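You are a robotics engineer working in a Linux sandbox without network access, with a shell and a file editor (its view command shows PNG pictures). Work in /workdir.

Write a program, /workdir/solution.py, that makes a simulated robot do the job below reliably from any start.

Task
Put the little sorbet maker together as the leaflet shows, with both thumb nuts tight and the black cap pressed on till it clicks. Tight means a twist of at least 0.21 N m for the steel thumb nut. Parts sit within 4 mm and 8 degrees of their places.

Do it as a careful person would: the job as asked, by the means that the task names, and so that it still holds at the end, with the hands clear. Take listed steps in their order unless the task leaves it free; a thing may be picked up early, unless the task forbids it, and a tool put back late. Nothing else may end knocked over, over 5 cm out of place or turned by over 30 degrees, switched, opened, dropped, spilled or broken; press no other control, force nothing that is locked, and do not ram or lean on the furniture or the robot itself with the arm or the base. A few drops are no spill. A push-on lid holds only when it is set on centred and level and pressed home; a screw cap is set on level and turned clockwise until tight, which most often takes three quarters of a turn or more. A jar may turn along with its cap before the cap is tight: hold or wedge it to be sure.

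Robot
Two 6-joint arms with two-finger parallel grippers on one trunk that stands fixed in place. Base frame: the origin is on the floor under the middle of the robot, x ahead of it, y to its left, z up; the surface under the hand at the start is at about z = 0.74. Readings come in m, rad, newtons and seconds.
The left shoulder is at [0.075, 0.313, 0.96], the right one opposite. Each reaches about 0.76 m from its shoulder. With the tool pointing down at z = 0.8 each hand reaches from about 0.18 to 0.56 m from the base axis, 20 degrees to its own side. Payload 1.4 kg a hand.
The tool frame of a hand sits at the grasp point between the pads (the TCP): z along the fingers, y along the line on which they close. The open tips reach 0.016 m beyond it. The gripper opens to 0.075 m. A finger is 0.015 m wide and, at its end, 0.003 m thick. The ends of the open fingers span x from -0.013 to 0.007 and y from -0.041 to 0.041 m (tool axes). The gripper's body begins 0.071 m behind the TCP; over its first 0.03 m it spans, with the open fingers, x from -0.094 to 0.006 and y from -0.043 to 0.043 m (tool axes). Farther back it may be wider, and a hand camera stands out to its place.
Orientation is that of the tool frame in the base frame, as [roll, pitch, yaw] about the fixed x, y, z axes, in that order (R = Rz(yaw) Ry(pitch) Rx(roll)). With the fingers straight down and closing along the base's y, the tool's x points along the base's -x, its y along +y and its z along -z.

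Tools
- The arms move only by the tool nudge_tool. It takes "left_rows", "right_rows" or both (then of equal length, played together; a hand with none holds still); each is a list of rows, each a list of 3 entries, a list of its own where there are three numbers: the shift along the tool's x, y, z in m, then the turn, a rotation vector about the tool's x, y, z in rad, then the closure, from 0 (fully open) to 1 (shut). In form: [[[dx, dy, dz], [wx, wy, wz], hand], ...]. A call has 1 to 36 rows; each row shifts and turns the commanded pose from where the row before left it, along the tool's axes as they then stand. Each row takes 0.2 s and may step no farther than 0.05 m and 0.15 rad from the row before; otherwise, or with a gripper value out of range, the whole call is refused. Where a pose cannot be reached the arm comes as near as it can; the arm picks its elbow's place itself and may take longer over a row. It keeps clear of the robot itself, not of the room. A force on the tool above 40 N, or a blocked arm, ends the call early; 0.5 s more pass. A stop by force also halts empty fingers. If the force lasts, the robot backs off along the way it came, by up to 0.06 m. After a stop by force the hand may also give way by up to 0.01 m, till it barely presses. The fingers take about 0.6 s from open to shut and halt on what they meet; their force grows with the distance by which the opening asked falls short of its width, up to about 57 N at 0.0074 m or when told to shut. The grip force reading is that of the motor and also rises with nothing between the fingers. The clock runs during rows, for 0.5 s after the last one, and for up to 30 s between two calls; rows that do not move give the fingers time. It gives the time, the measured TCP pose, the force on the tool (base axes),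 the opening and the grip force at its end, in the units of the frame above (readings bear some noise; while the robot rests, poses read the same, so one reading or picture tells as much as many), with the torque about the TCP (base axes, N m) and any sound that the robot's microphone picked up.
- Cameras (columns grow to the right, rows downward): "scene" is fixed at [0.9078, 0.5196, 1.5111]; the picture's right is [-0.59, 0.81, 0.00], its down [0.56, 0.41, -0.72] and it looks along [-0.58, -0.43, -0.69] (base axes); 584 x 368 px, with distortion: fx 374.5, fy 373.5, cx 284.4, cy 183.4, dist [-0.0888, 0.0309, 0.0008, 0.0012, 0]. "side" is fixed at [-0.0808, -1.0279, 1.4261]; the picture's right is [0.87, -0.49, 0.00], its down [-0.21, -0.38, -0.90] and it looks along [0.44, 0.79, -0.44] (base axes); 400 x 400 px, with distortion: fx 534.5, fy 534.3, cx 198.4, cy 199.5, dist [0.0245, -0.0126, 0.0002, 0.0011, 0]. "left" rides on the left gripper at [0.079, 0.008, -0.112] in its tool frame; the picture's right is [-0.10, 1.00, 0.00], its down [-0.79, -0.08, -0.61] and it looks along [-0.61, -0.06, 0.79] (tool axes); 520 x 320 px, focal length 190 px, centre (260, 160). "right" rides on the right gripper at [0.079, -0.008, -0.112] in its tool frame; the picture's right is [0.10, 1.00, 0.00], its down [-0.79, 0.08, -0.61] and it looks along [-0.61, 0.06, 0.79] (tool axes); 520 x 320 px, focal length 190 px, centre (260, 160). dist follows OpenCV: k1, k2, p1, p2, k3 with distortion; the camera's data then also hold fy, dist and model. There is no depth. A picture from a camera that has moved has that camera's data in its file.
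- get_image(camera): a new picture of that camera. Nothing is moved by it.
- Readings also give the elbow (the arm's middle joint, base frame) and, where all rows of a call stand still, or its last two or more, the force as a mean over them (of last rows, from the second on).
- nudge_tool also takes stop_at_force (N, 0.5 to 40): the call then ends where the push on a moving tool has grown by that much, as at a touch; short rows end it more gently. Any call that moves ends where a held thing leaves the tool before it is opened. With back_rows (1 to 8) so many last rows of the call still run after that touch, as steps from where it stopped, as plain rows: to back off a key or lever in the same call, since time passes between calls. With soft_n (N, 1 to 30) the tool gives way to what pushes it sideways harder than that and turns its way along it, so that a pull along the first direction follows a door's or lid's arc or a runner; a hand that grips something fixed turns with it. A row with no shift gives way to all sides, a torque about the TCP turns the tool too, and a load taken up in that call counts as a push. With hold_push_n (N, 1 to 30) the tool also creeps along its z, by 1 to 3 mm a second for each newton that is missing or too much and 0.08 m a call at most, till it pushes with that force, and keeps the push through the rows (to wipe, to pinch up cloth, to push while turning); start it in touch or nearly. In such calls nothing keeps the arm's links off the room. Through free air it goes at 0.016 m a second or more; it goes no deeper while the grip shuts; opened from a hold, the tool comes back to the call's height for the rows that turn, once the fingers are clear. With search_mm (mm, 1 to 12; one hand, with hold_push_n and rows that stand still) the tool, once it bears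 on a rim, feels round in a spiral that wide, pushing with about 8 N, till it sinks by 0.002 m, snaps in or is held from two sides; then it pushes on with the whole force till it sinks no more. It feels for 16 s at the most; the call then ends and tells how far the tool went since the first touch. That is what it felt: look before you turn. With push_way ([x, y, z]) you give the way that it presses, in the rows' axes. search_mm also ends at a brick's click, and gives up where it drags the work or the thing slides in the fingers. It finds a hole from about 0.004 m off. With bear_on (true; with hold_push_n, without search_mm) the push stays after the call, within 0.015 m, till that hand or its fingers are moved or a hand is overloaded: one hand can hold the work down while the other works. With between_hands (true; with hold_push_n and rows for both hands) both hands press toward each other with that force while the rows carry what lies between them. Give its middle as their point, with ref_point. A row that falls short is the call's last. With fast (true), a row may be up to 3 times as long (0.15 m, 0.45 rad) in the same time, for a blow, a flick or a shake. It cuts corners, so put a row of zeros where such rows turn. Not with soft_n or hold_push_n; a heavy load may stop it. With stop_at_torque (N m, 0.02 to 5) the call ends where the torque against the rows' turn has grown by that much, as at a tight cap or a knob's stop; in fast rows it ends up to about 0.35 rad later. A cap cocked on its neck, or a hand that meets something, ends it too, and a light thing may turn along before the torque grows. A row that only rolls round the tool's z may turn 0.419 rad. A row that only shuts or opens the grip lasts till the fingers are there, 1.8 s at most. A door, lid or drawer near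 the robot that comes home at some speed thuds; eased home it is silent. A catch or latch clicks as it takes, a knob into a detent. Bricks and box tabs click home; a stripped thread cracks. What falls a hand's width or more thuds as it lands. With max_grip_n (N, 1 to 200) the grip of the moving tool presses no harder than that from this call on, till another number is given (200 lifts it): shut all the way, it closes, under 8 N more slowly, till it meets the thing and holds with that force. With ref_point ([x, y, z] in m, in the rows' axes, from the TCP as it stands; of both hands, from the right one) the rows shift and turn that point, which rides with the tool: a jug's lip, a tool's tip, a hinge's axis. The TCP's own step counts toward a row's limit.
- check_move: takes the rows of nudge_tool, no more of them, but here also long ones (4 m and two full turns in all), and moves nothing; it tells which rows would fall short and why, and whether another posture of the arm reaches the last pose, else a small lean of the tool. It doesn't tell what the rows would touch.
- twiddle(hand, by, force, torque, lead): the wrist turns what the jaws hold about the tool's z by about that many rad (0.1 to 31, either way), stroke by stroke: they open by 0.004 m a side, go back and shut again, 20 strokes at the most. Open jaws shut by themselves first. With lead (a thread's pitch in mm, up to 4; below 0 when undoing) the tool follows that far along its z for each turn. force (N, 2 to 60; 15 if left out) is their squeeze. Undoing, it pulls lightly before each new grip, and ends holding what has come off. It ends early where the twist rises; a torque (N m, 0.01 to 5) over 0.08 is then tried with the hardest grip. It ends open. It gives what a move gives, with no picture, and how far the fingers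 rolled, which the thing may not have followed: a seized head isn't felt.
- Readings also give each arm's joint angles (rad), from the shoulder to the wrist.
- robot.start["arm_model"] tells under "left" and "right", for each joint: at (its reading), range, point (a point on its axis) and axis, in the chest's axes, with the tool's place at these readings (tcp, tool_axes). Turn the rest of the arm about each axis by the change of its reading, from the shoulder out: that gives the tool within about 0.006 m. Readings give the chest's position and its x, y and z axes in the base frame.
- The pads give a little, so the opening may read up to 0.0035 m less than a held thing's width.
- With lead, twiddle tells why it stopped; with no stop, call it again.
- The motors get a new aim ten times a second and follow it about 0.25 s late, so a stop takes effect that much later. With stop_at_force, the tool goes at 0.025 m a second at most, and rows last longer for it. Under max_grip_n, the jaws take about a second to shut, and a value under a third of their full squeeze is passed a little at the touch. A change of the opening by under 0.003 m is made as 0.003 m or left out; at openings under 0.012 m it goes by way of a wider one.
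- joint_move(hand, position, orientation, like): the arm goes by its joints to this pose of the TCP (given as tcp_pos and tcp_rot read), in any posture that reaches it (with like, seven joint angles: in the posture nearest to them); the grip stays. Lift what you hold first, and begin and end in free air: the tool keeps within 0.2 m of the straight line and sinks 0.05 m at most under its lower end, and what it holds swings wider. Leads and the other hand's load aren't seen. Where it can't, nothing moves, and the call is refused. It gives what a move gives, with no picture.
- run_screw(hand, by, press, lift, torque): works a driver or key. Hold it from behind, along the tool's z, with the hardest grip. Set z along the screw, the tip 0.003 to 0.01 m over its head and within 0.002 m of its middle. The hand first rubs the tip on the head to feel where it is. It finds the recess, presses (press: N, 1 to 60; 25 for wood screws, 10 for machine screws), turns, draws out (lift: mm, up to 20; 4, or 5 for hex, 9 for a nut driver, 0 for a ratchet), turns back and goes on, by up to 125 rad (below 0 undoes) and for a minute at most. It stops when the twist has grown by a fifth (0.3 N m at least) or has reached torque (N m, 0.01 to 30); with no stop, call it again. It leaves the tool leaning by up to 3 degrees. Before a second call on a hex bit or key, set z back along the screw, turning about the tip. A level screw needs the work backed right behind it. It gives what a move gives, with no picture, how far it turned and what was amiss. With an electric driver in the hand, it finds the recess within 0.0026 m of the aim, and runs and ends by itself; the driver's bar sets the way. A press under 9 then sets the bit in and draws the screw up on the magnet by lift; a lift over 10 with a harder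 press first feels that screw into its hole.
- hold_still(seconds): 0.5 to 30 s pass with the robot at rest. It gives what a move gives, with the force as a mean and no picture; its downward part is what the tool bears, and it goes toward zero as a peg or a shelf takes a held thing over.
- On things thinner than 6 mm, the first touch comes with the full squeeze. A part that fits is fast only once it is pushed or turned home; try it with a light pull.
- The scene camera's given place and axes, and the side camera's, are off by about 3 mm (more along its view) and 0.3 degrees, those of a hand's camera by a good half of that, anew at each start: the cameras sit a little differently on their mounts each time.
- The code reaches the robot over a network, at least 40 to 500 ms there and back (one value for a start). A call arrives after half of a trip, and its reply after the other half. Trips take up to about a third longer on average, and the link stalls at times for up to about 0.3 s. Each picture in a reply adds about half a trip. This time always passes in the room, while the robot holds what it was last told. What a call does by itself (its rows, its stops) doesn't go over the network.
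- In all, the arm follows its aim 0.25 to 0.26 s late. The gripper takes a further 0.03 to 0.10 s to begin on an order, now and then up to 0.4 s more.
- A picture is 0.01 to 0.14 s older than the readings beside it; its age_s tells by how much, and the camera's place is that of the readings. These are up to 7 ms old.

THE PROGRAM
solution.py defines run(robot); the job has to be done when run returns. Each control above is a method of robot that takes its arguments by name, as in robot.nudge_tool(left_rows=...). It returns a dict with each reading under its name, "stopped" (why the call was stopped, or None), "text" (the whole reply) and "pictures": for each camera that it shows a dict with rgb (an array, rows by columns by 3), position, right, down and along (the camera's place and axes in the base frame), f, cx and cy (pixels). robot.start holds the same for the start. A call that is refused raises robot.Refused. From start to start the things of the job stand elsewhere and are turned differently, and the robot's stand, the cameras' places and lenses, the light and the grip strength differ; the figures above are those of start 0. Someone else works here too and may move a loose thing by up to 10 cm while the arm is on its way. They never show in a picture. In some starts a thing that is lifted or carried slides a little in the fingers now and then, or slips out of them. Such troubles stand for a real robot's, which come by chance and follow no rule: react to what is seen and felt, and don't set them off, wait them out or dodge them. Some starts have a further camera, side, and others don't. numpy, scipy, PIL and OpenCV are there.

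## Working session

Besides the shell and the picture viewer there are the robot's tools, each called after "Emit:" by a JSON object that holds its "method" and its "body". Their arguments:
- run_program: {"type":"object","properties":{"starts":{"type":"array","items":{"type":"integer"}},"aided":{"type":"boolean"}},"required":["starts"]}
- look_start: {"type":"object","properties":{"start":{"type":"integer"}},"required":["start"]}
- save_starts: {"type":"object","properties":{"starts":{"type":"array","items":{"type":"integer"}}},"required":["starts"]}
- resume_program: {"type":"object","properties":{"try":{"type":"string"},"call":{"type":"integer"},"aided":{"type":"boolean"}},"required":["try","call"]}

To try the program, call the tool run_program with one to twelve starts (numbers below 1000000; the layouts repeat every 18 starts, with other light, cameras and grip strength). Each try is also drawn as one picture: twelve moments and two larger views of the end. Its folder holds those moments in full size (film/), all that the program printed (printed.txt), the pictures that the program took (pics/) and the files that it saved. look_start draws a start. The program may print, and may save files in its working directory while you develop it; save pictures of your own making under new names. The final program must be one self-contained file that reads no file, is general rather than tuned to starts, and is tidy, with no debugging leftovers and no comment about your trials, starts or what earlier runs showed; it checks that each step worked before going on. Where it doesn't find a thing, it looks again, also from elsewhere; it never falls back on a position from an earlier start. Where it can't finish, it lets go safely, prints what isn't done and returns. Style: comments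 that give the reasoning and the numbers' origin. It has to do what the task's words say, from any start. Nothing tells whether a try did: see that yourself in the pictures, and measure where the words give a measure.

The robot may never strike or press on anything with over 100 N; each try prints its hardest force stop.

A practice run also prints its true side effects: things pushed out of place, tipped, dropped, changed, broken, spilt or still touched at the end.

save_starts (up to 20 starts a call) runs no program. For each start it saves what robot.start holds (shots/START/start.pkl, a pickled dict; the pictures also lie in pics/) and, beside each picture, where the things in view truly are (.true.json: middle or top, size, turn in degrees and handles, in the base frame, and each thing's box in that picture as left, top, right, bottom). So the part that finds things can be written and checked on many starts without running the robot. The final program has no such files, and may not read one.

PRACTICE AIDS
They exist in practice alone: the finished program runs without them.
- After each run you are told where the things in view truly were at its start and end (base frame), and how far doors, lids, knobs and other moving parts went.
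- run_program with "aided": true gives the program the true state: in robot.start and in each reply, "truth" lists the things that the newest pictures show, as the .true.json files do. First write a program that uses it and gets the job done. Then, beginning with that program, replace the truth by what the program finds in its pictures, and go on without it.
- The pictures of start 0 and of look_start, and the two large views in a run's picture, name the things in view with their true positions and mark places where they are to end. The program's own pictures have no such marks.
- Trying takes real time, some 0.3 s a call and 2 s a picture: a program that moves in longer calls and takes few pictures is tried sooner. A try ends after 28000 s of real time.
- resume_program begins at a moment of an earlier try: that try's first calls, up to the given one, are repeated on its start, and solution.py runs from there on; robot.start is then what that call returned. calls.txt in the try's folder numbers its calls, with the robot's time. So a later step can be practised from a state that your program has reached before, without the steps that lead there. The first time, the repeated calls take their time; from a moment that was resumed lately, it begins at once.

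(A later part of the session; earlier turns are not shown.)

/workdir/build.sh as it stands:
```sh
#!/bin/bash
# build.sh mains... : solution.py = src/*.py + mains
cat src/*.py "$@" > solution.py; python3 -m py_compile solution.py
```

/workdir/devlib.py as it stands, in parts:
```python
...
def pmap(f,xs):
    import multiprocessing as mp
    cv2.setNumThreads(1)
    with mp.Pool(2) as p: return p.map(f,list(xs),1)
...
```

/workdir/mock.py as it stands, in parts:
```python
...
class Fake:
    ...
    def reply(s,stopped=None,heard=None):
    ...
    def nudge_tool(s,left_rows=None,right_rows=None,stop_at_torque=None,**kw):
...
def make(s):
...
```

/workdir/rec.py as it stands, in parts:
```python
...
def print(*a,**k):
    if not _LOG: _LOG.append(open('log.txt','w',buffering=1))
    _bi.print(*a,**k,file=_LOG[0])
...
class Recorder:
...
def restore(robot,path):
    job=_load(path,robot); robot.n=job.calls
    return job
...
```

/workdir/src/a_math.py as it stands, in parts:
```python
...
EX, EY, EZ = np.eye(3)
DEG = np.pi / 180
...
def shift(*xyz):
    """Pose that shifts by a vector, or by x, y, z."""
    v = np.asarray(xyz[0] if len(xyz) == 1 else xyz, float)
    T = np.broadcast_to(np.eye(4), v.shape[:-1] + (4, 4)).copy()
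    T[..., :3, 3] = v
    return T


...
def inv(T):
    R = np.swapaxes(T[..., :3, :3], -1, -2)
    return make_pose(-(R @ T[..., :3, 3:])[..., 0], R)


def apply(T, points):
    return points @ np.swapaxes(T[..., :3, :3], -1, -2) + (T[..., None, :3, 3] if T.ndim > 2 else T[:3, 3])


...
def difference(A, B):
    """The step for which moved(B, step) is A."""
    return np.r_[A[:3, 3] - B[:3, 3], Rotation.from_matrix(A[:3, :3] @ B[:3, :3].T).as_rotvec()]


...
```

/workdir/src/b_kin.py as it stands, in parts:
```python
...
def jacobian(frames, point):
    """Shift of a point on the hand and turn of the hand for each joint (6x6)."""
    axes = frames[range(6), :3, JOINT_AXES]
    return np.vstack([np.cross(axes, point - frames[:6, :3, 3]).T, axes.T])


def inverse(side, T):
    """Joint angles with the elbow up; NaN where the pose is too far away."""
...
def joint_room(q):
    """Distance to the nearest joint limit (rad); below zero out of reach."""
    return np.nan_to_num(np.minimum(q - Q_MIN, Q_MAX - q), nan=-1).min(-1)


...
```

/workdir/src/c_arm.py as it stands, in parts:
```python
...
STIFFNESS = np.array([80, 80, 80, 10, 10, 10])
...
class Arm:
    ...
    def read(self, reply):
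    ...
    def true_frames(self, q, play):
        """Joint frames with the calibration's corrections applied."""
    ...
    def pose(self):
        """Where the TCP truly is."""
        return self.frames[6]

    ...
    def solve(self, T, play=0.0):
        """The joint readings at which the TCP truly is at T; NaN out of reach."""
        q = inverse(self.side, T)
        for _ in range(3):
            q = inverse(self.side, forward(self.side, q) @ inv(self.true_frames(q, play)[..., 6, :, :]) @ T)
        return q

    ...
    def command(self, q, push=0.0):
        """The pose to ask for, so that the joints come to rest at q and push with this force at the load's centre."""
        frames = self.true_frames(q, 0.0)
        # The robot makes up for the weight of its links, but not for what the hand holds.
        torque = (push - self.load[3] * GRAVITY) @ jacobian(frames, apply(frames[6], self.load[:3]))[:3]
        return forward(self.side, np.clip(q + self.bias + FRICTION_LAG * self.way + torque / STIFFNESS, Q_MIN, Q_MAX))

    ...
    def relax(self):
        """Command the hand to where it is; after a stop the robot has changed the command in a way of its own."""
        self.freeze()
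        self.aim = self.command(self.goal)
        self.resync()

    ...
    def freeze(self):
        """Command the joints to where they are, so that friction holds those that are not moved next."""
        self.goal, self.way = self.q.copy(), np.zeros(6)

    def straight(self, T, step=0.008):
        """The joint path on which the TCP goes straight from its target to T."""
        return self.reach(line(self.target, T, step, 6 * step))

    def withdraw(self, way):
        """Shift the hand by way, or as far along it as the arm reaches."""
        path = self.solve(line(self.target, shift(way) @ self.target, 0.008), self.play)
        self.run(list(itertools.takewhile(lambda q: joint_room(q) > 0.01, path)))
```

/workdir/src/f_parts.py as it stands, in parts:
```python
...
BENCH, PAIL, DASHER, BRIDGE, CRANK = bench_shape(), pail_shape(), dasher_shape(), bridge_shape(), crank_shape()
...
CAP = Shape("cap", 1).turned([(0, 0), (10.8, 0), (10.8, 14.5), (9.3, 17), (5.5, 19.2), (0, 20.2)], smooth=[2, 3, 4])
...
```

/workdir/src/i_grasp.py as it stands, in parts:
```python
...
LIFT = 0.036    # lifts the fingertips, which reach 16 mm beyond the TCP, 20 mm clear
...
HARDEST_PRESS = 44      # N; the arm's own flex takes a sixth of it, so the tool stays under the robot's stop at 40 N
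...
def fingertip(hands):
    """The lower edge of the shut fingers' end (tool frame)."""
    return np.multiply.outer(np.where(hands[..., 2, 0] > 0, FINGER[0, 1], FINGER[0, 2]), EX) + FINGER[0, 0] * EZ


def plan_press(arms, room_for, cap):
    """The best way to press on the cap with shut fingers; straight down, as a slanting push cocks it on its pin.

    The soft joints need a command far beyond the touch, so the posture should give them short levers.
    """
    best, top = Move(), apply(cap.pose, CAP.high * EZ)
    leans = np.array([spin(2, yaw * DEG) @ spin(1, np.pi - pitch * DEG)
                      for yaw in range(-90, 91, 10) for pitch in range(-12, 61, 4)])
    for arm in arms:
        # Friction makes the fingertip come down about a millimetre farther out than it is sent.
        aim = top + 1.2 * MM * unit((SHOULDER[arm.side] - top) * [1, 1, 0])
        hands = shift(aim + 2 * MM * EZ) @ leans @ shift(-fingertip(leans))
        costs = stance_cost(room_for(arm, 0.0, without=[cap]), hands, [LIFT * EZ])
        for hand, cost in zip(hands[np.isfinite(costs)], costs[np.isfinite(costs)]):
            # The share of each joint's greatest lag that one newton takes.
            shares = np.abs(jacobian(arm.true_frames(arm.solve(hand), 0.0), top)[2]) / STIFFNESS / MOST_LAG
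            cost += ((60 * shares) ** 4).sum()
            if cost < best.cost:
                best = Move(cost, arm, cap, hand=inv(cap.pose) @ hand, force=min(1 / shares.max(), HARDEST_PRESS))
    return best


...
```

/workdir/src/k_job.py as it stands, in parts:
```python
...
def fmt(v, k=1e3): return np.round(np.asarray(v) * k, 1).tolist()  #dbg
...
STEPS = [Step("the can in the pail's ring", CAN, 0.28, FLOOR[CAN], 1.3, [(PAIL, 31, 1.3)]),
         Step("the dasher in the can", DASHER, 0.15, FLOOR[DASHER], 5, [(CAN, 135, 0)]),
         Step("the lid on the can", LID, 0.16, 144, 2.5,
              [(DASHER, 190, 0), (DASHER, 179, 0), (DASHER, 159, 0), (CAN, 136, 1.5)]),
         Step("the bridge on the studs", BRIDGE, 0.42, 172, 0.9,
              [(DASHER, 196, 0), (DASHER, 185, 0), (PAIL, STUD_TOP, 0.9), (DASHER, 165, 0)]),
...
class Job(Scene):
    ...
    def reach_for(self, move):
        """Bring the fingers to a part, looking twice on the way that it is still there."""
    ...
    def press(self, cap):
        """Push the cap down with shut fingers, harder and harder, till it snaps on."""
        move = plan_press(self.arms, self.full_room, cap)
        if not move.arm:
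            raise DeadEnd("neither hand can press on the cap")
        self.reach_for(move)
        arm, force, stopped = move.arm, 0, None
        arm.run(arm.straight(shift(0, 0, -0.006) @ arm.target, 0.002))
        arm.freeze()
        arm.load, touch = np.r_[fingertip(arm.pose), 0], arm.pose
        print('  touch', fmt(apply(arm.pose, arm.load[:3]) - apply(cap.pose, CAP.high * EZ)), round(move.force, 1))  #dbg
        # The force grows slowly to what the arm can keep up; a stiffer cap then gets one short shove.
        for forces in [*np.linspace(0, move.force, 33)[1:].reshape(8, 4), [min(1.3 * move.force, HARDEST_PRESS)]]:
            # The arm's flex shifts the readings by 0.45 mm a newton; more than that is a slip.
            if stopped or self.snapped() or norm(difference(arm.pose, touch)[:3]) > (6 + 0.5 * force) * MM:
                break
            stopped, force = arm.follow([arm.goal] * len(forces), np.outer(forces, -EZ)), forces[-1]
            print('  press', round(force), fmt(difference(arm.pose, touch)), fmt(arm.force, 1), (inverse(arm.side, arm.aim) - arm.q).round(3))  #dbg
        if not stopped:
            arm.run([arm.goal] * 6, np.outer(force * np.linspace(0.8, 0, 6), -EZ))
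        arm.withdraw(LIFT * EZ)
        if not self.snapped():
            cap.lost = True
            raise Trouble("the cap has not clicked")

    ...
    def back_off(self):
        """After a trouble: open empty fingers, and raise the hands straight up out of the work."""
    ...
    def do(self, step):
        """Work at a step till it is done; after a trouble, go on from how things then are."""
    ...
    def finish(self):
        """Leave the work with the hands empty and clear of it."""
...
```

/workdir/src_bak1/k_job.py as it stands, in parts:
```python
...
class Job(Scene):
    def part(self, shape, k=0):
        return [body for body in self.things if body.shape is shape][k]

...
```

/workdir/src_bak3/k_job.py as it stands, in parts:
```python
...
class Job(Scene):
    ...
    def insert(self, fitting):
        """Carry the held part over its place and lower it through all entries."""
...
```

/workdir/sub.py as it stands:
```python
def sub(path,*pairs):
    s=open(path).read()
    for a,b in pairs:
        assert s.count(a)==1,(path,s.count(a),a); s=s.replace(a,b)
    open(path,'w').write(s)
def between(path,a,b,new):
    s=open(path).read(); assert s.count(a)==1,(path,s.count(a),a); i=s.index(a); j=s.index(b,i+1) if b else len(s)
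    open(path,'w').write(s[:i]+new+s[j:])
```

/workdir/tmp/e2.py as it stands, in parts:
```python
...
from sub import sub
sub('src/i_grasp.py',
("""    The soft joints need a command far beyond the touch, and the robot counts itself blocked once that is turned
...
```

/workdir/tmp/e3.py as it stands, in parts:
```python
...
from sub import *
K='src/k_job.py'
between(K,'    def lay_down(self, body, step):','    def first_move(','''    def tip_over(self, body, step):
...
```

```bash
cd /workdir && grep -E "AIM|touch|press|Trouble|blocked|width 0" runs/033_start120/log.txt | cut -c1-190
```

```text
AIM 0.3 1.2
cap left 27.2 width 0.0 pitch 28 False sweep 0 t 1398.9
  touch [1.3, 0.4, 0.7] 29.3
  press 4 [-0.1, 0.0, -0.7, 1.7, 3.1, -1.9] [-4.9, 2.0, 0.7] [ 0.     0.021  0.013 -0.001  0.005  0.002]
  press 7 [-0.1, -0.1, -1.2, 2.5, 3.6, -2.9] [-5.9, 2.7, 4.0] [ 0.     0.041  0.026 -0.003  0.011  0.004]
  press 11 [0.2, 0.2, -2.1, 6.0, 3.7, -0.9] [-5.5, 3.4, 7.5] [ 0.     0.063  0.037 -0.003  0.014  0.007]
  press 15 [0.6, -0.3, -3.1, 6.8, 4.2, -1.9] [-9.4, 6.0, 8.9] [ 0.001  0.08   0.054 -0.006  0.02   0.008]
  press 18 [1.3, -0.4, -4.5, 5.7, 0.4, -2.5] [-1.5, 0.3, 19.3] [0.    0.107 0.052 0.007 0.026 0.009]
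  press 22 [1.0, -0.6, -5.1, 8.7, 1.2, -2.0] [-4.5, 1.3, 20.5] [0.002 0.127 0.067 0.003 0.029 0.012]
  press 26 [0.6, -1.2, -5.9, 9.5, 3.8, -2.9] [-6.4, 4.0, 22.8] [0.002 0.147 0.081 0.    0.037 0.015]
  press 29 [0.0, -0.5, -12.6, 18.2, 16.4, -4.0] [-8.9, 5.8, 23.8] [0.002 0.16  0.087 0.    0.043 0.016]
   >> 1456.8 stopped in row 1 (left hand): the arm was blocked (hand on something outside); the commanded pose is now the measured one ['stops so far: 1', 'stopped in row 1 (left hand): the 
  press 38 [-0.1, -0.6, 0.1, -4.9, 6.2, -3.3] [-2.5, 0.9, -1.4] [-0.002  0.004 -0.004  0.    -0.001  0.002]
Trouble: the cap has not clicked t 1459.8
AIM 0 0
cap left 27.9 width 0.0 pitch 28 False sweep 0 t 1610.5
  touch [0.5, 0.7, 0.2] 29.2
  press 4 [-0.7, -0.2, -0.2, 2.1, 1.6, -1.0] [7.2, -5.2, 7.1] [ 0.002  0.023  0.012  0.025 -0.008  0.   ]
  press 7 [-2.1, 0.7, -1.5, 6.3, 8.9, -1.6] [1.4, -0.9, 7.1] [ 0.001  0.045  0.024  0.046 -0.012  0.   ]
  press 11 [-2.9, 0.1, -2.5, 7.1, 12.8, -2.6] [0.2, 0.4, 11.0] [ 0.002  0.066  0.039  0.071 -0.016  0.001]
  press 15 [-3.4, 1.4, -3.4, 11.6, 17.0, -2.7] [-3.1, 2.3, 11.4] [ 0.001  0.088  0.052  0.094 -0.022 -0.   ]
  press 18 [-4.4, 1.1, -4.4, 13.3, 20.7, -4.3] [1.0, -1.4, 18.0] [ 0.002  0.11   0.065  0.12  -0.027 -0.   ]
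  press 22 [-4.9, 2.2, -6.0, 18.1, 26.8, -2.4] [-3.7, 2.0, 18.5] [ 0.001  0.129  0.082  0.14  -0.034  0.001]
```

```bash
cd /workdir && cat > exp3.py <<'E'
def run(robot):
    robot=Recorder(robot); job=self=restore(robot,'/workdir/runs/027_start120/state_6crank.pkl')
    job.square_up=lambda: True
    def shove(cap,base,top,fast,back):
        move = plan_press(self.arms, self.full_room, cap); print('AIM',base,top,fast,back)
        self.reach_for(move); arm=move.arm
        arm.run(arm.straight(shift(0, 0, -0.006) @ arm.target, 0.002))
        arm.freeze()
        arm.load, touch = np.r_[fingertip(arm.pose), 0], arm.pose
        def show(tag): print('  press',tag, fmt(difference(arm.pose, touch)), fmt(arm.force, 1), (inverse(arm.side, arm.aim) - arm.q).round(3), arm.reply['t'], str(arm.reply['stopped'])[:150], arm.reply.get('heard'))
        arm.run([arm.goal]*16,np.outer(np.linspace(0,base,17)[1:],-EZ)); show('base')
        def row(f):
            aim=arm.command(arm.goal,-f*EZ); step = difference(inv(arm.aim) @ aim, np.eye(4)); arm.aim=aim
            return [step[:3].tolist(), step[3:].tolist(), 1.0]
        rows=[row(top)]+([row(top)] if back>1 else [])+([row(base)] if back else [])
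        arm.read(robot.nudge_tool(**{arm.side+'_rows':rows},fast=fast)); show('shove')
        arm.relax(); arm.withdraw(LIFT * EZ)
    try:
        job.do(STEPS[7])
        for args in eval(open('/workdir/tmp/aims.txt').read()):
            try: shove(job.seated[STEPS[7]],*args)
            except Trouble as e: print('Trouble',e); job.back_off()
    except Exception: print(_tb.format_exc())
    job.finish()
E
echo "[(30,41,False,0),(30,41,False,1),(30,48,True,0),(30,55,True,0)]" > tmp/aims.txt; ./build.sh rec.py exp3.py
```

```text
(no output)
```

Emit:
{"method": "resume_program", "body": {"try": "027_start120", "call": 457}}

```text
start 120: the program ran to its end; ended at 1465 s after 76 calls; force stops 0; side effects: none; picture: runs/034_start120/film.png
truly, at the start (base frame, m): little sorbet pail middle [0.479, 0.015, 0.838], turned -10.0 degrees; little cream can middle [0.542, -0.178, 0.807], turned -107.0 degrees; little dasher middle [0.538, -0.321, 0.838], turned 91.0 degrees; can lid middle [0.405, -0.173, 0.753], turned -108.0 degrees; iron bridge middle [0.565, 0.277, 0.766], turned -90.0 degrees; little crank middle [0.505, 0.251, 0.781], turned -118.0 degrees; steel thumb nut middle [0.5, 0.395, 0.757], turned -15.0 degrees; steel thumb nut middle [0.432, 0.241, 0.757], turned 55.0 degrees; shaft cap middle [0.354, 0.288, 0.75], turned 70.0 degrees; brass column middle [0.418, 0.495, 0.79], turned -90.0 degrees; roof knob middle [0.418, 0.54, 0.763], turned -90.0 degrees; feeder flower middle [0.418, 0.58, 0.763], turned -90.0 degrees
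truly, at the end (base frame, m): little sorbet pail middle [0.479, 0.016, 0.838], turned -9.0 degrees; little cream can middle [0.479, 0.017, 0.821], turned -90.0 degrees; can lid middle [0.478, 0.017, 0.895], turned -108.0 degrees; iron bridge middle [0.478, 0.016, 0.917], turned 171.0 degrees; little crank middle [0.474, -0.017, 0.954], turned -97.0 degrees; steel thumb nut middle [0.576, 0.0, 0.932], turned -115.0 degrees; steel thumb nut middle [0.383, 0.032, 0.932], turned 5.0 degrees; shaft cap middle [0.478, 0.018, 0.953], turned 105.0 degrees; brass column middle [0.418, 0.495, 0.79], turned -90.0 degrees; feeder flower middle [0.418, 0.58, 0.763], turned -90.0 degrees; roof knob middle [0.418, 0.54, 0.763], turned -90.0 degrees; feeder flower middle [0.418, 0.625, 0.763], turned -90.0 degrees; feeder flower middle [0.418, 0.67, 0.763], turned -90.0 degrees; feeder flower middle [0.418, 0.715, 0.763], turned -90.0 degrees; feeder roof middle [0.538, 0.533, 0.757], turned -90.0 degrees
```

```bash
cd /workdir && grep -E "AIM|touch|press|Trouble|Error|width 0" runs/034_start120/log.txt | cut -c1-260
```

```text
cap left 26.5 width 0.0 pitch 32 False sweep 0 t 1386.5
  touch [-0.0, 0.8, 0.5] 29.4
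  press 4 [-1.0, -0.7, -1.3, 2.5, 0.5, -1.4] [6.1, -4.8, 8.4] [ 0.003  0.022  0.006  0.028 -0.017  0.002]
  press 7 [-1.3, 1.4, -2.2, 5.5, 8.1, -0.8] [0.7, -1.1, 7.4] [-0.001  0.044  0.021  0.046 -0.028 -0.001]
  press 11 [-2.2, 1.2, -2.7, 5.2, 10.0, -2.8] [3.3, -3.7, 12.0] [-0.     0.069  0.028  0.074 -0.04  -0.001]
  press 15 [-3.3, 1.1, -4.2, 9.9, 13.9, -4.6] [-3.3, 3.2, 10.8] [ 0.001  0.09   0.042  0.095 -0.055 -0.001]
  press 18 [-3.2, 2.2, -5.3, 13.5, 18.5, -4.0] [1.2, -2.1, 18.7] [-0.     0.109  0.058  0.115 -0.068 -0.002]
  press 22 [-3.9, 2.3, -6.7, 20.1, 25.7, -4.4] [-2.9, 3.6, 18.3] [ 0.     0.122  0.086  0.126 -0.084 -0.002]
AIM 30 41 False 0
cap left 27.5 width 0.0 pitch 28 False sweep 0 t 1434.9
  press base [-4.4, 3.5, -13.5, 27.4, 33.9, -2.0] [-2.7, 2.2, 23.8] [-0.001  0.167  0.099  0.203 -0.05  -0.001] 1455.0 None None
```

```bash
cd /workdir && tail -15 runs/034_start120/log.txt | cut -c1-260; tail -8 runs/034_start120/calls.txt | cut -c1-250
```

```text
    try: shove(job.seated[STEPS[7]],*args)
         ~~~~~^^^^^^^^^^^^^^^^^^^^^^^^^^^^
  File "solution.py", line 2755, in shove
    arm.read(robot.nudge_tool(**{arm.side+'_rows':rows},fast=fast)); show('shove')
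             ~~~~~~~~~~~~~~~~^^^^^^^^^^^^^^^^^^^^^^^^^^^^^^^^^^^^^
  File "solution.py", line 2692, in call
    try: r=getattr(s._r,name)(**kw)
           ~~~~~~~~~~~~~~~~~~^^^^^^
    return self._answer()
           ~~~~~~~~~~~~^^
Refused: row 1 steps farther than a row can; nothing moved

525 1446.3 s nudge_tool
526 1447.9 s nudge_tool
527 1449.2 s nudge_tool
528 1450.8 s nudge_tool
529 1455.0 s nudge_tool
530 1462.7 s nudge_tool
531 1463.8 s joint_move
532 1464.9 s joint_move
```

```bash
cd /workdir && echo "[(30,38,False,0),(30,38,False,1),(30,44,True,0),(30,50,True,0),(30,55,True,1)]" > tmp/aims.txt
```

```text
(no output)
```

Emit:
{"method": "resume_program", "body": {"try": "027_start120", "call": 457}}

```text
start 120: the program ran to its end; ended at 1553 s after 122 calls; force stops 0; side effects: none; picture: runs/035_start120/film.png
truly, at the start (base frame, m): little sorbet pail middle [0.479, 0.015, 0.838], turned -10.0 degrees; little cream can middle [0.542, -0.178, 0.807], turned -107.0 degrees; little dasher middle [0.538, -0.321, 0.838], turned 91.0 degrees; can lid middle [0.405, -0.173, 0.753], turned -108.0 degrees; iron bridge middle [0.565, 0.277, 0.766], turned -90.0 degrees; little crank middle [0.505, 0.251, 0.781], turned -118.0 degrees; steel thumb nut middle [0.5, 0.395, 0.757], turned -15.0 degrees; steel thumb nut middle [0.432, 0.241, 0.757], turned 55.0 degrees; shaft cap middle [0.354, 0.288, 0.75], turned 70.0 degrees; brass column middle [0.418, 0.495, 0.79], turned -90.0 degrees; roof knob middle [0.418, 0.54, 0.763], turned -90.0 degrees; feeder flower middle [0.418, 0.58, 0.763], turned -90.0 degrees
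truly, at the end (base frame, m): little sorbet pail middle [0.479, 0.016, 0.838], turned -9.0 degrees; little cream can middle [0.48, 0.017, 0.821], turned -90.0 degrees; can lid middle [0.479, 0.016, 0.895], turned -108.0 degrees; iron bridge middle [0.478, 0.016, 0.917], turned 171.0 degrees; little crank middle [0.475, -0.017, 0.954], turned -98.0 degrees; steel thumb nut middle [0.576, 0.0, 0.932], turned -115.0 degrees; steel thumb nut middle [0.383, 0.032, 0.932], turned 5.0 degrees; shaft cap middle [0.48, 0.017, 0.953], turned 104.0 degrees; brass column middle [0.418, 0.495, 0.79], turned -90.0 degrees; feeder flower middle [0.418, 0.58, 0.763], turned -90.0 degrees; roof knob middle [0.418, 0.54, 0.763], turned -90.0 degrees; feeder flower middle [0.418, 0.625, 0.763], turned -90.0 degrees; feeder flower middle [0.418, 0.67, 0.763], turned -90.0 degrees; feeder flower middle [0.418, 0.715, 0.763], turned -90.0 degrees; feeder roof middle [0.538, 0.533, 0.757], turned -90.0 degrees
```

```bash
cd /workdir && grep -E "AIM|press (base|shove)|Trouble|Error|Refused|>>.*stopped" runs/035_start120/log.txt | cut -c1-290
```

```text
AIM 30 38 False 0
  press base [-4.9, 3.4, -13.4, 26.5, 35.7, -3.9] [1.8, -0.9, 25.3] [-0.     0.165  0.101  0.197 -0.057 -0.003] 1453.5 None None
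   >> 1454.9 stopped in row 1 (left hand): the arm was blocked (hand on something outside); the commanded pose is now the measured one ['stops so far: 1', 'stopped in row 1 (left hand): the arm was blocked (hand on something outside); the commanded pose is now the measured one'] ['stops so
  press shove [0.7, -0.3, -1.7, 4.0, -3.5, -0.6] [4.6, -3.2, 8.5] [ 0.     0.227  0.147  0.27  -0.079  0.   ] 1454.9 stopped in row 1 (left hand): the arm was blocked (hand on something outside); the commanded pose is now the measured one None
AIM 30 38 False 1
  press base [-5.0, 3.5, -13.3, 28.3, 37.0, -4.3] [3.1, -1.9, 27.9] [ 0.     0.164  0.105  0.191 -0.106 -0.002] 1479.0 None None
  press shove [-4.9, 3.9, -13.5, 27.3, 36.9, -1.9] [3.1, -3.0, 27.8] [-0.001  0.165  0.102  0.193 -0.106  0.   ] 1480.3 None None
AIM 30 44 True 0
  press base [-4.1, 2.9, -13.2, 28.1, 42.1, -4.3] [-1.6, 1.6, 24.9] [-0.002  0.151  0.126  0.17  -0.109 -0.002] 1507.8 None None
   >> 1509.3 stopped in row 1 (left hand): the arm was blocked (hand on something outside); the commanded pose is now the measured one ['stops so far: 2', 'stopped in row 1 (left hand): the arm was blocked (hand on something outside); the commanded pose is now the measured one'] ['stops so
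  press shove [1.5, -0.0, -2.1, 14.2, -6.5, 2.1] [2.2, -2.9, 6.1] [ 0.002  0.254  0.181  0.291 -0.184  0.002] 1509.3 stopped in row 1 (left hand): the arm was blocked (hand on something outside); the commanded pose is now the measured one None
AIM 30 50 True 0
  press base [-5.4, 2.2, -13.2, 24.0, 33.5, -7.2] [3.1, -2.9, 28.2] [ 0.001  0.169  0.093  0.194 -0.112 -0.002] 1533.5 None None
   >> 1534.9 stopped in row 1 (left hand): the arm was blocked (hand on something outside); the commanded pose is now the measured one ['stops so far: 3', 'stopped in row 1 (left hand): the arm was blocked (hand on something outside); the commanded pose is now the measured one'] ['stops so
  press shove [3.8, -0.9, -1.7, 2.6, -22.8, 4.0] [0.0, -0.7, 3.0] [-0.     0.306  0.176  0.366 -0.21   0.002] 1534.9 stopped in row 1 (left hand): the arm was blocked (hand on something outside); the commanded pose is now the measured one None
AIM 30 55 True 1
[26]Trouble the left arm cannot reach where it has to go
```

```bash
cd /workdir && python3 - <<'E'
from sub import *
sub('src/k_job.py',("1.3 * move.force","1.25 * move.force"))
sub('src/i_grasp.py',("""            cost += ((60 * shares) ** 4).sum()
""","""            cost += ((HARDEST_PRESS * shares) ** 4).sum()
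"""),("""hands, [LIFT * EZ])
        for hand, cost in zip""","""hands, [(LIFT + 0.008) * EZ])
        for hand, cost in zip"""))
E
cat > tmp/x6.py <<'E'
import os; os.environ['OMP_NUM_THREADS']='1'
import sys; sys.path.insert(0,'/workdir')
from mock import *
def one(s):
    J,R,out=make(s)
    for step in STEPS:
        b=[b for b in J.things if b.shape is step.shape and b not in J.assembled][0]; b.base=J.part(PAIL); b.expected=step.seats[0]; b.pose=b.base.pose@b.expected; J.assembled.append(b)
    cap=J.part(CAP); top=apply(cap.pose, CAP.high * EZ); o='%2d'%s
    for k in (0,1):
        c=J.part(CRANK); c.expected=STEPS[6].seats[k]; c.pose=c.base.pose@c.expected
        m=plan_press(J.arms,J.full_room,cap); H=cap.pose@m.hand; q=m.arm.solve(H)
        o+=' | %s %.1f F %.1f pitch %d room %.2f lag %s'%(m.arm.side[0],m.cost,m.force,round(np.arccos(-H[2,2])/DEG),joint_room(m.arm.solve(shift(0,0,.04)@H)),(-jacobian(m.arm.true_frames(q,0.),top)[2]/STIFFNESS*m.force)[3:5].round(2))
    return o
print('\n'.join(pmap(one,list(range(18)))))
E
python3 tmp/x6.py
```

```text
 0 | r 3.6 F 34.7 pitch 20 room 0.19 lag [ 0.13 -0.03] | r 3.6 F 34.7 pitch 20 room 0.19 lag [ 0.13 -0.03]
 1 | r 8.2 F 29.8 pitch 36 room 0.23 lag [ 0.21 -0.15] | r 8.2 F 29.8 pitch 36 room 0.23 lag [ 0.21 -0.15]
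 2 | l 5.6 F 31.5 pitch 24 room 0.18 lag [0.18 0.04] | l 5.6 F 31.5 pitch 24 room 0.18 lag [0.18 0.04]
 3 | r 3.1 F 36.3 pitch 16 room 0.16 lag [0.09 0.  ] | r 3.1 F 36.3 pitch 16 room 0.16 lag [0.09 0.  ]
 4 | l 3.2 F 36.1 pitch 20 room 0.18 lag [0.13 0.03] | l 3.2 F 36.1 pitch 20 room 0.18 lag [0.13 0.03]
 5 | r 3.5 F 35.2 pitch 20 room 0.18 lag [ 0.14 -0.02] | r 3.5 F 35.2 pitch 20 room 0.18 lag [ 0.14 -0.02]
 6 | r 2.9 F 36.4 pitch 16 room 0.22 lag [ 0.09 -0.  ] | r 2.9 F 36.4 pitch 16 room 0.22 lag [ 0.09 -0.  ]
 7 | l 4.2 F 33.1 pitch 20 room 0.21 lag [0.14 0.01] | l 4.2 F 33.1 pitch 20 room 0.21 lag [0.14 0.01]
 8 | l 2.3 F 39.8 pitch 16 room 0.23 lag [0.1 0. ] | l 2.3 F 39.8 pitch 16 room 0.23 lag [0.1 0. ]
 9 | r 2.0 F 41.1 pitch 12 room 0.19 lag [0.03 0.  ] | r 2.0 F 41.1 pitch 12 room 0.19 lag [0.03 0.  ]
10 | r 2.1 F 40.8 pitch 12 room 0.18 lag [ 0.03 -0.  ] | r 2.1 F 40.8 pitch 12 room 0.18 lag [ 0.03 -0.  ]
11 | l 6.6 F 30.6 pitch 32 room 0.21 lag [ 0.19 -0.12] | l 6.6 F 30.6 pitch 32 room 0.21 lag [ 0.19 -0.12]
12 | l 8.5 F 29.6 pitch 36 room 0.20 lag [0.21 0.14] | l 8.5 F 29.6 pitch 36 room 0.20 lag [0.21 0.14]
13 | r 12.6 F 28.2 pitch 40 room 0.14 lag [0.25 0.15] | r 12.6 F 28.2 pitch 40 room 0.14 lag [0.25 0.15]
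14 | l 3.7 F 34.1 pitch 20 room 0.20 lag [0.13 0.03] | l 3.7 F 34.1 pitch 20 room 0.20 lag [0.13 0.03]
15 | l 8.6 F 29.5 pitch 36 room 0.18 lag [0.21 0.14] | l 8.6 F 29.5 pitch 36 room 0.18 lag [0.21 0.14]
16 | r 2.2 F 39.9 pitch 16 room 0.25 lag [ 0.1 -0. ] | r 2.2 F 39.9 pitch 16 room 0.25 lag [ 0.1 -0. ]
17 | l 5.8 F 31.3 pitch 24 room 0.16 lag [0.17 0.04] | l 5.8 F 31.3 pitch 24 room 0.16 lag [0.17 0.04]
```

```bash
cd /workdir && ./build.sh rec.py && grep -c AIM solution.py; rm -rf src_bak9; cp -r src src_bak9; df -h /workdir | tail -1; free -m | head -2
```

```text
0
/dev/vda        252G   12G   70G  15% /
               total        used        free      shared  buff/cache   available
Mem:            3984         358        3277          13         593        3626
```

Emit:
{"method": "run_program", "body": {"starts": [126,127,128,137,138,139,141,143]}}

```text
start 126: the program ran to its end; ended at 1292 s after 508 calls; force stops 0; side effects: none; picture: runs/036_start126/film.png
truly, at the start (base frame, m): little sorbet pail middle [0.402, -0.027, 0.838], turned 167.0 degrees; little cream can middle [0.459, -0.22, 0.807], turned -76.0 degrees; little dasher middle [0.48, -0.342, 0.838], turned 96.0 degrees; can lid middle [0.323, -0.235, 0.753], turned 81.0 degrees; iron bridge middle [0.517, 0.274, 0.766], turned -90.0 degrees; little crank middle [0.394, 0.426, 0.769], turned -178.0 degrees; steel thumb nut middle [0.443, 0.323, 0.757], turned 94.0 degrees; steel thumb nut middle [0.345, 0.334, 0.752], turned -86.0 degrees; shaft cap middle [0.309, 0.197, 0.75], turned 62.0 degrees; brass column middle [0.368, 0.495, 0.79], turned -90.0 degrees; roof knob middle [0.368, 0.54, 0.763], turned -90.0 degrees; feeder flower middle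 [0.368, 0.58, 0.763], turned -90.0 degrees; feeder flower middle [0.368, 0.625, 0.763], turned -90.0 degrees; feeder flower middle [0.368, 0.67, 0.763], turned -90.0 degrees; feeder flower middle [0.368, 0.715, 0.763], turned -90.0 degrees; feeder roof middle [0.488, 0.533, 0.757], turned -90.0 degrees
truly, at the end (base frame, m): little sorbet pail middle [0.402, -0.027, 0.838], turned 166.0 degrees; little cream can middle [0.403, -0.027, 0.821], turned -23.0 degrees; can lid middle [0.402, -0.027, 0.895], turned 82.0 degrees; iron bridge middle [0.403, -0.027, 0.917], turned -13.0 degrees; little crank middle [0.41, 0.007, 0.954], turned 75.0 degrees; steel thumb nut middle [0.306, -0.004, 0.932], turned 170.0 degrees; steel thumb nut middle [0.497, -0.051, 0.932], turned -29.0 degrees; shaft cap middle [0.402, -0.026, 0.953], turned 129.0 degrees; brass column middle [0.368, 0.495, 0.79], turned -90.0 degrees; feeder flower middle [0.368, 0.58, 0.763], turned -90.0 degrees; roof knob middle [0.368, 0.54, 0.763], turned -90.0 degrees; feeder flower middle [0.368, 0.625, 0.763], turned -90.0 degrees; feeder flower middle [0.368, 0.67, 0.763], turned -90.0 degrees; feeder flower middle [0.368, 0.715, 0.763], turned -90.0 degrees; feeder roof middle [0.488, 0.533, 0.757], turned -90.0 degrees; feeder cover middle [0.495, 0.7, 0.75], turned -90.0 degrees
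== end t 1292.2 calls 508 real 3079 cpu 163 rss 376
[42]Trouble: the nut is not where it was t 402.0

start 127: the program ran to its end; ended at 1371 s after 540 calls; force stops 0; side effects: none; picture: runs/036_start127/film.png
truly, at the start (base frame, m): little sorbet pail middle [0.484, -0.027, 0.838], turned -6.0 degrees; little cream can middle [0.568, -0.229, 0.807], turned -98.0 degrees; little dasher middle [0.448, -0.298, 0.838], turned -99.0 degrees; can lid middle [0.436, -0.186, 0.753], turned -89.0 degrees; iron bridge middle [0.565, 0.277, 0.766], turned -90.0 degrees; little crank middle [0.374, 0.142, 0.769], turned -40.0 degrees; steel thumb nut middle [0.353, 0.234, 0.749], turned 141.0 degrees; steel thumb nut middle [0.473, 0.28, 0.757], turned -106.0 degrees; shaft cap middle [0.476, 0.205, 0.758], turned -140.0 degrees; brass column middle [0.418, 0.495, 0.79], turned -90.0 degrees; roof knob middle [0.418, 0.54, 0.763], turned -90.0 degrees; feeder flower middle [0.418, 0.58, 0.763], turned -90.0 degrees; feeder flower middle [0.418, 0.625, 0.763], turned -90.0 degrees; feeder flower middle [0.418, 0.67, 0.763], turned -90.0 degrees; feeder flower middle [0.418, 0.715, 0.763], turned -90.0 degrees; feeder roof middle [0.538, 0.533, 0.757], turned -90.0 degrees
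truly, at the end (base frame, m): little sorbet pail middle [0.481, -0.028, 0.838], turned -6.0 degrees; little cream can middle [0.481, -0.027, 0.821], turned -30.0 degrees; can lid middle [0.481, -0.027, 0.895], turned -95.0 degrees; iron bridge middle [0.48, -0.027, 0.917], turned -6.0 degrees; little crank middle [0.478, -0.061, 0.954], turned -94.0 degrees; steel thumb nut middle [0.384, -0.018, 0.932], turned -112.0 degrees; steel thumb nut middle [0.579, -0.038, 0.932], turned -172.0 degrees; shaft cap middle [0.48, -0.027, 0.952], turned -28.0 degrees; brass column middle [0.418, 0.495, 0.79], turned -90.0 degrees; feeder flower middle [0.418, 0.58, 0.763], turned -90.0 degrees; roof knob middle [0.418, 0.54, 0.763], turned -90.0 degrees; feeder flower middle [0.418, 0.625, 0.763], turned -90.0 degrees; feeder flower middle [0.418, 0.67, 0.763], turned -90.0 degrees; feeder flower middle [0.418, 0.715, 0.763], turned -90.0 degrees; feeder roof middle [0.538, 0.533, 0.757], turned -90.0 degrees
== end t 1370.7 calls 540 real 3284 cpu 131 rss 380

start 128: the program ran to its end; ended at 1332 s after 552 calls; force stops 0; side effects: none; picture: runs/036_start128/film.png
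truly, at the start (base frame, m): little sorbet pail middle [0.486, 0.09, 0.838], turned 164.0 degrees; little cream can middle [0.502, -0.145, 0.807], turned 38.0 degrees; little dasher middle [0.466, -0.273, 0.838], turned -10.0 degrees; can lid middle [0.36, -0.144, 0.753], turned -115.0 degrees; iron bridge middle [0.569, 0.331, 0.766], turned -94.0 degrees; little crank middle [0.349, 0.365, 0.769], turned -44.0 degrees; steel thumb nut middle [0.456, 0.276, 0.757], turned 142.0 degrees; steel thumb nut middle [0.51, 0.265, 0.757], turned -159.0 degrees; shaft cap middle [0.517, 0.366, 0.758], turned -71.0 degrees; brass column middle [0.418, 0.545, 0.79], turned -90.0 degrees; roof knob middle [0.418, 0.59, 0.763], turned -90.0 degrees
truly, at the end (base frame, m): little sorbet pail middle [0.487, 0.089, 0.838], turned 164.0 degrees; little cream can middle [0.487, 0.088, 0.821], turned 38.0 degrees; can lid middle [0.487, 0.089, 0.895], turned 136.0 degrees; iron bridge middle [0.487, 0.089, 0.917], turned 164.0 degrees; little crank middle [0.476, 0.057, 0.954], turned -112.0 degrees; steel thumb nut middle [0.393, 0.117, 0.932], turned -32.0 degrees; steel thumb nut middle [0.581, 0.062, 0.932], turned -123.0 degrees; shaft cap middle [0.488, 0.089, 0.953], turned -108.0 degrees; brass column middle [0.418, 0.545, 0.79], turned -90.0 degrees; roof knob middle [0.418, 0.59, 0.763], turned -90.0 degrees; feeder flower middle [0.418, 0.63, 0.763], turned -90.0 degrees; feeder flower middle [0.418, 0.675, 0.763], turned -90.0 degrees; feeder flower middle [0.418, 0.72, 0.763], turned -90.0 degrees; feeder flower middle [0.418, 0.765, 0.763], turned -90.0 degrees; feeder roof middle [0.538, 0.583, 0.757], turned -90.0 degrees
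== end t 1331.3 calls 552 real 3260 cpu 150 rss 382

start 137: the program ran to its end; ended at 2617 s after 847 calls; force stops 0; side effects: none; picture: runs/036_start137/film.png
truly, at the start (base frame, m): little sorbet pail middle [0.468, 0.008, 0.838], turned 154.0 degrees; little cream can middle [0.523, -0.202, 0.807], turned -71.0 degrees; little dasher middle [0.521, -0.333, 0.838], turned -56.0 degrees; can lid middle [0.372, -0.27, 0.753], turned 55.0 degrees; iron bridge middle [0.555, 0.272, 0.766], turned -85.0 degrees; little crank middle [0.397, 0.306, 0.774], turned 120.0 degrees; steel thumb nut middle [0.346, 0.445, 0.749], turned -51.0 degrees; steel thumb nut middle [0.446, 0.205, 0.757], turned 173.0 degrees; shaft cap middle [0.348, 0.215, 0.75], turned 157.0 degrees; brass column middle [0.418, 0.495, 0.79], turned -90.0 degrees; roof knob middle [0.418, 0.54, 0.763], turned -90.0 degrees; feeder flower middle [0.418, 0.58, 0.763], turned -90.0 degrees; sorbet maker leaflet middle [0.729, 0.217, 0.873], turned -90.0 degrees
truly, at the end (base frame, m): little sorbet pail middle [0.468, 0.008, 0.838], turned 154.0 degrees; little cream can middle [0.469, 0.008, 0.821], turned -10.0 degrees; little dasher middle [0.468, 0.009, 0.856], turned -25.0 degrees; can lid middle [0.469, 0.008, 0.895], turned 62.0 degrees; iron bridge middle [0.467, 0.009, 0.917], turned -26.0 degrees; little crank middle [0.345, -0.092, 0.752], turned 157.0 degrees; steel thumb nut middle [0.38, 0.051, 0.932], turned -132.0 degrees; steel thumb nut middle [0.556, -0.035, 0.932], turned 127.0 degrees; shaft cap middle [0.348, 0.215, 0.75], turned 157.0 degrees; brass column middle [0.418, 0.495, 0.79], turned -90.0 degrees; feeder flower middle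 [0.418, 0.58, 0.763], turned -90.0 degrees; roof knob middle [0.418, 0.54, 0.763], turned -90.0 degrees; feeder flower middle [0.418, 0.625, 0.763], turned -90.0 degrees; feeder flower middle [0.418, 0.67, 0.763], turned -90.0 degrees; feeder flower middle [0.418, 0.715, 0.763], turned -90.0 degrees; feeder roof middle [0.538, 0.533, 0.757], turned -90.0 degrees
== end t 2616.4 calls 847 real 4779 cpu 374 rss 389
Trouble: the left arm was stopped in row 7 (left hand): the held thing left the tool; the commanded pose is now the measured one t 497.1
[104]Trouble: the crank does not sit right t 1317.3
[110]Trouble: the left arm cannot reach where it has to go t 1662.0
[117]Trouble: the pail is not where it was t 1831.5
[120]Trouble: the pail is not where it was t 1886.9
[123]Trouble: the pail is not where it was t 1928.7
[126]Trouble: the pail is not where it was t 1990.7
[130]Trouble: the pail is not where it was t 2079.8
[134]Trouble: the pail is not where it was t 2175.3
[137]Trouble: the pail is not where it was t 2236.0
[141]Trouble: the pail is not where it was t 2341.1
[146]Trouble: the pail is not where it was t 2475.9
[149]Trouble: the pail is not where it was t 2539.3
[152]Trouble: the pail is not where it was t 2601.5
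Stopped, as the pail is not where it was. Not done: the crank on the shaft; the cap pressed on.

start 138: the program ran to its end; ended at 1255 s after 511 calls; force stops 0; side effects: none; picture: runs/036_start138/film.png
truly, at the start (base frame, m): little sorbet pail middle [0.479, 0.015, 0.838], turned -10.0 degrees; little cream can middle [0.542, -0.178, 0.807], turned -107.0 degrees; little dasher middle [0.538, -0.321, 0.838], turned 91.0 degrees; can lid middle [0.405, -0.173, 0.753], turned -108.0 degrees; iron bridge middle [0.565, 0.277, 0.766], turned -90.0 degrees; little crank middle [0.505, 0.251, 0.781], turned -118.0 degrees; steel thumb nut middle [0.5, 0.395, 0.757], turned -15.0 degrees; steel thumb nut middle [0.432, 0.241, 0.757], turned 55.0 degrees; shaft cap middle [0.354, 0.288, 0.75], turned 70.0 degrees; brass column middle [0.418, 0.495, 0.79], turned -90.0 degrees; roof knob middle [0.418, 0.54, 0.763], turned -90.0 degrees; feeder flower middle [0.418, 0.58, 0.763], turned -90.0 degrees; feeder flower middle [0.418, 0.625, 0.763], turned -90.0 degrees; feeder flower middle [0.418, 0.67, 0.763], turned -90.0 degrees; jalousie leaflet middle [0.731, -0.207, 0.873], turned 90.0 degrees; feeder flower middle [0.418, 0.715, 0.763], turned -90.0 degrees
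truly, at the end (base frame, m): little sorbet pail middle [0.479, 0.016, 0.838], turned -10.0 degrees; little cream can middle [0.479, 0.017, 0.821], turned -97.0 degrees; can lid middle [0.479, 0.016, 0.895], turned -105.0 degrees; iron bridge middle [0.479, 0.016, 0.917], turned 170.0 degrees; little crank middle [0.474, -0.018, 0.954], turned -98.0 degrees; steel thumb nut middle [0.576, -0.001, 0.932], turned -109.0 degrees; steel thumb nut middle [0.382, 0.032, 0.932], turned 4.0 degrees; shaft cap middle [0.479, 0.016, 0.953], turned 104.0 degrees; brass column middle [0.418, 0.495, 0.79], turned -90.0 degrees; feeder flower middle [0.418, 0.58, 0.763], turned -90.0 degrees; roof knob middle [0.418, 0.54, 0.763], turned -90.0 degrees; feeder flower middle [0.418, 0.625, 0.763], turned -90.0 degrees; feeder flower middle [0.418, 0.67, 0.763], turned -90.0 degrees; feeder flower middle [0.418, 0.715, 0.763], turned -90.0 degrees; feeder roof middle [0.538, 0.533, 0.757], turned -90.0 degrees
== end t 1254.6 calls 511 real 3276 cpu 181 rss 387

start 139: the program ran to its end; ended at 1426 s after 492 calls; force stops 0; side effects: none; picture: runs/036_start139/film.png
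truly, at the start (base frame, m): little sorbet pail middle [0.511, -0.005, 0.838], turned -87.0 degrees; little cream can middle [0.545, -0.215, 0.807], turned -103.0 degrees; little dasher middle [0.415, -0.313, 0.838], turned 106.0 degrees; can lid middle [0.357, -0.107, 0.753], turned -170.0 degrees; iron bridge middle [0.565, 0.277, 0.766], turned -90.0 degrees; little crank middle [0.485, 0.286, 0.777], turned -64.0 degrees; steel thumb nut middle [0.381, 0.193, 0.753], turned -77.0 degrees; steel thumb nut middle [0.372, 0.039, 0.749], turned 113.0 degrees; shaft cap middle [0.496, 0.191, 0.758], turned 148.0 degrees; brass column middle [0.418, 0.495, 0.79], turned -90.0 degrees; roof knob middle [0.418, 0.54, 0.763], turned -90.0 degrees; feeder flower middle [0.418, 0.58, 0.763], turned -90.0 degrees; feeder flower middle [0.418, 0.625, 0.763], turned -90.0 degrees; feeder flower middle [0.418, 0.67, 0.763], turned -90.0 degrees; feeder flower middle [0.418, 0.715, 0.763], turned -90.0 degrees; feeder roof middle [0.538, 0.533, 0.757], turned -90.0 degrees
truly, at the end (base frame, m): little sorbet pail middle [0.512, -0.006, 0.838], turned -86.0 degrees; little cream can middle [0.513, -0.006, 0.821], turned -89.0 degrees; can lid middle [0.512, -0.005, 0.895], turned -151.0 degrees; iron bridge middle [0.512, -0.005, 0.917], turned -87.0 degrees; little crank middle [0.546, -0.004, 0.955], turned 1.0 degrees; steel thumb nut middle [0.518, -0.104, 0.932], turned 97.0 degrees; steel thumb nut middle [0.506, 0.092, 0.932], turned 67.0 degrees; shaft cap middle [0.512, -0.005, 0.952], turned 151.0 degrees; brass column middle [0.418, 0.495, 0.79], turned -90.0 degrees; feeder flower middle [0.418, 0.58, 0.763], turned -90.0 degrees; roof knob middle [0.418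, 0.54, 0.763], turned -90.0 degrees; feeder flower middle [0.418, 0.625, 0.763], turned -90.0 degrees; feeder flower middle [0.418, 0.67, 0.763], turned -90.0 degrees; feeder flower middle [0.418, 0.715, 0.763], turned -90.0 degrees; feeder roof middle [0.538, 0.533, 0.757], turned -90.0 degrees
== end t 1424.9 calls 492 real 3270 cpu 138 rss 379

start 141: the program ran to its end; ended at 1346 s after 531 calls; force stops 0; side effects: none; picture: runs/036_start141/film.png
truly, at the start (base frame, m): little sorbet pail middle [0.478, 0.012, 0.838], turned -102.0 degrees; little cream can middle [0.579, -0.185, 0.807], turned -85.0 degrees; little dasher middle [0.569, -0.322, 0.838], turned -31.0 degrees; can lid middle [0.436, -0.215, 0.753], turned 25.0 degrees; iron bridge middle [0.561, 0.273, 0.762], turned -82.0 degrees; little crank middle [0.385, 0.252, 0.769], turned -92.0 degrees; steel thumb nut middle [0.384, 0.172, 0.749], turned 11.0 degrees; steel thumb nut middle [0.627, -0.055, 0.749], turned 151.0 degrees; shaft cap middle [0.434, 0.247, 0.75], turned -77.0 degrees; brass column middle [0.468, 0.495, 0.79], turned -90.0 degrees; roof knob middle [0.468, 0.54, 0.763], turned -90.0 degrees; feeder flower middle [0.468, 0.58, 0.763], turned -90.0 degrees
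truly, at the end (base frame, m): little sorbet pail middle [0.478, 0.011, 0.838], turned -103.0 degrees; little cream can middle [0.478, 0.011, 0.821], turned -34.0 degrees; can lid middle [0.479, 0.011, 0.895], turned -94.0 degrees; iron bridge middle [0.479, 0.011, 0.917], turned -103.0 degrees; little crank middle [0.512, 0.003, 0.954], turned -12.0 degrees; steel thumb nut middle [0.499, 0.107, 0.932], turned -28.0 degrees; steel thumb nut middle [0.457, -0.084, 0.932], turned 120.0 degrees; shaft cap middle [0.478, 0.011, 0.953], turned -43.0 degrees; brass column middle [0.468, 0.495, 0.79], turned -90.0 degrees; feeder flower middle [0.468, 0.58, 0.763], turned -90.0 degrees; roof knob middle [0.468, 0.54, 0.763], turned -90.0 degrees; feeder flower middle [0.468, 0.625, 0.763], turned -90.0 degrees; feeder flower middle [0.468, 0.67, 0.763], turned -90.0 degrees; feeder flower middle [0.468, 0.715, 0.763], turned -90.0 degrees
== end t 1346.1 calls 531 real 3281 cpu 142 rss 382

start 143: the program ran to its end; ended at 1311 s after 512 calls; force stops 0; side effects: none; picture: runs/036_start143/film.png
truly, at the start (base frame, m): little sorbet pail middle [0.452, 0.017, 0.838], turned -94.0 degrees; little cream can middle [0.498, -0.209, 0.807], turned -9.0 degrees; little dasher middle [0.475, -0.329, 0.838], turned -157.0 degrees; can lid middle [0.346, -0.185, 0.753], turned 121.0 degrees; iron bridge middle [0.445, 0.291, 0.76], turned -124.0 degrees; little crank middle [0.306, -0.03, 0.769], turned -73.0 degrees; steel thumb nut middle [0.293, 0.316, 0.749], turned -5.0 degrees; steel thumb nut middle [0.287, 0.255, 0.749], turned -169.0 degrees; shaft cap middle [0.302, 0.121, 0.75], turned -174.0 degrees; brass column middle [0.368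, 0.495, 0.79], turned -90.0 degrees; sorbet maker leaflet middle [0.679, 0.217, 0.873], turned -90.0 degrees; roof knob middle [0.368, 0.54, 0.763], turned -90.0 degrees
truly, at the end (base frame, m): little sorbet pail middle [0.452, 0.017, 0.838], turned -94.0 degrees; little cream can middle [0.453, 0.017, 0.821], turned 1.0 degrees; can lid middle [0.453, 0.018, 0.895], turned -18.0 degrees; iron bridge middle [0.453, 0.018, 0.917], turned -94.0 degrees; little crank middle [0.487, 0.015, 0.954], turned -5.0 degrees; steel thumb nut middle [0.459, 0.115, 0.932], turned -50.0 degrees; steel thumb nut middle [0.445, -0.081, 0.932], turned 159.0 degrees; shaft cap middle [0.453, 0.019, 0.953], turned -33.0 degrees; brass column middle [0.368, 0.495, 0.79], turned -90.0 degrees; feeder flower middle [0.368, 0.58, 0.763], turned -90.0 degrees; roof knob middle [0.368, 0.54, 0.763], turned -90.0 degrees; feeder flower middle [0.368, 0.625, 0.763], turned -90.0 degrees; feeder roof middle [0.488, 0.533, 0.757], turned -90.0 degrees
== end t 1310.8 calls 512 real 3082 cpu 145 rss 386
```

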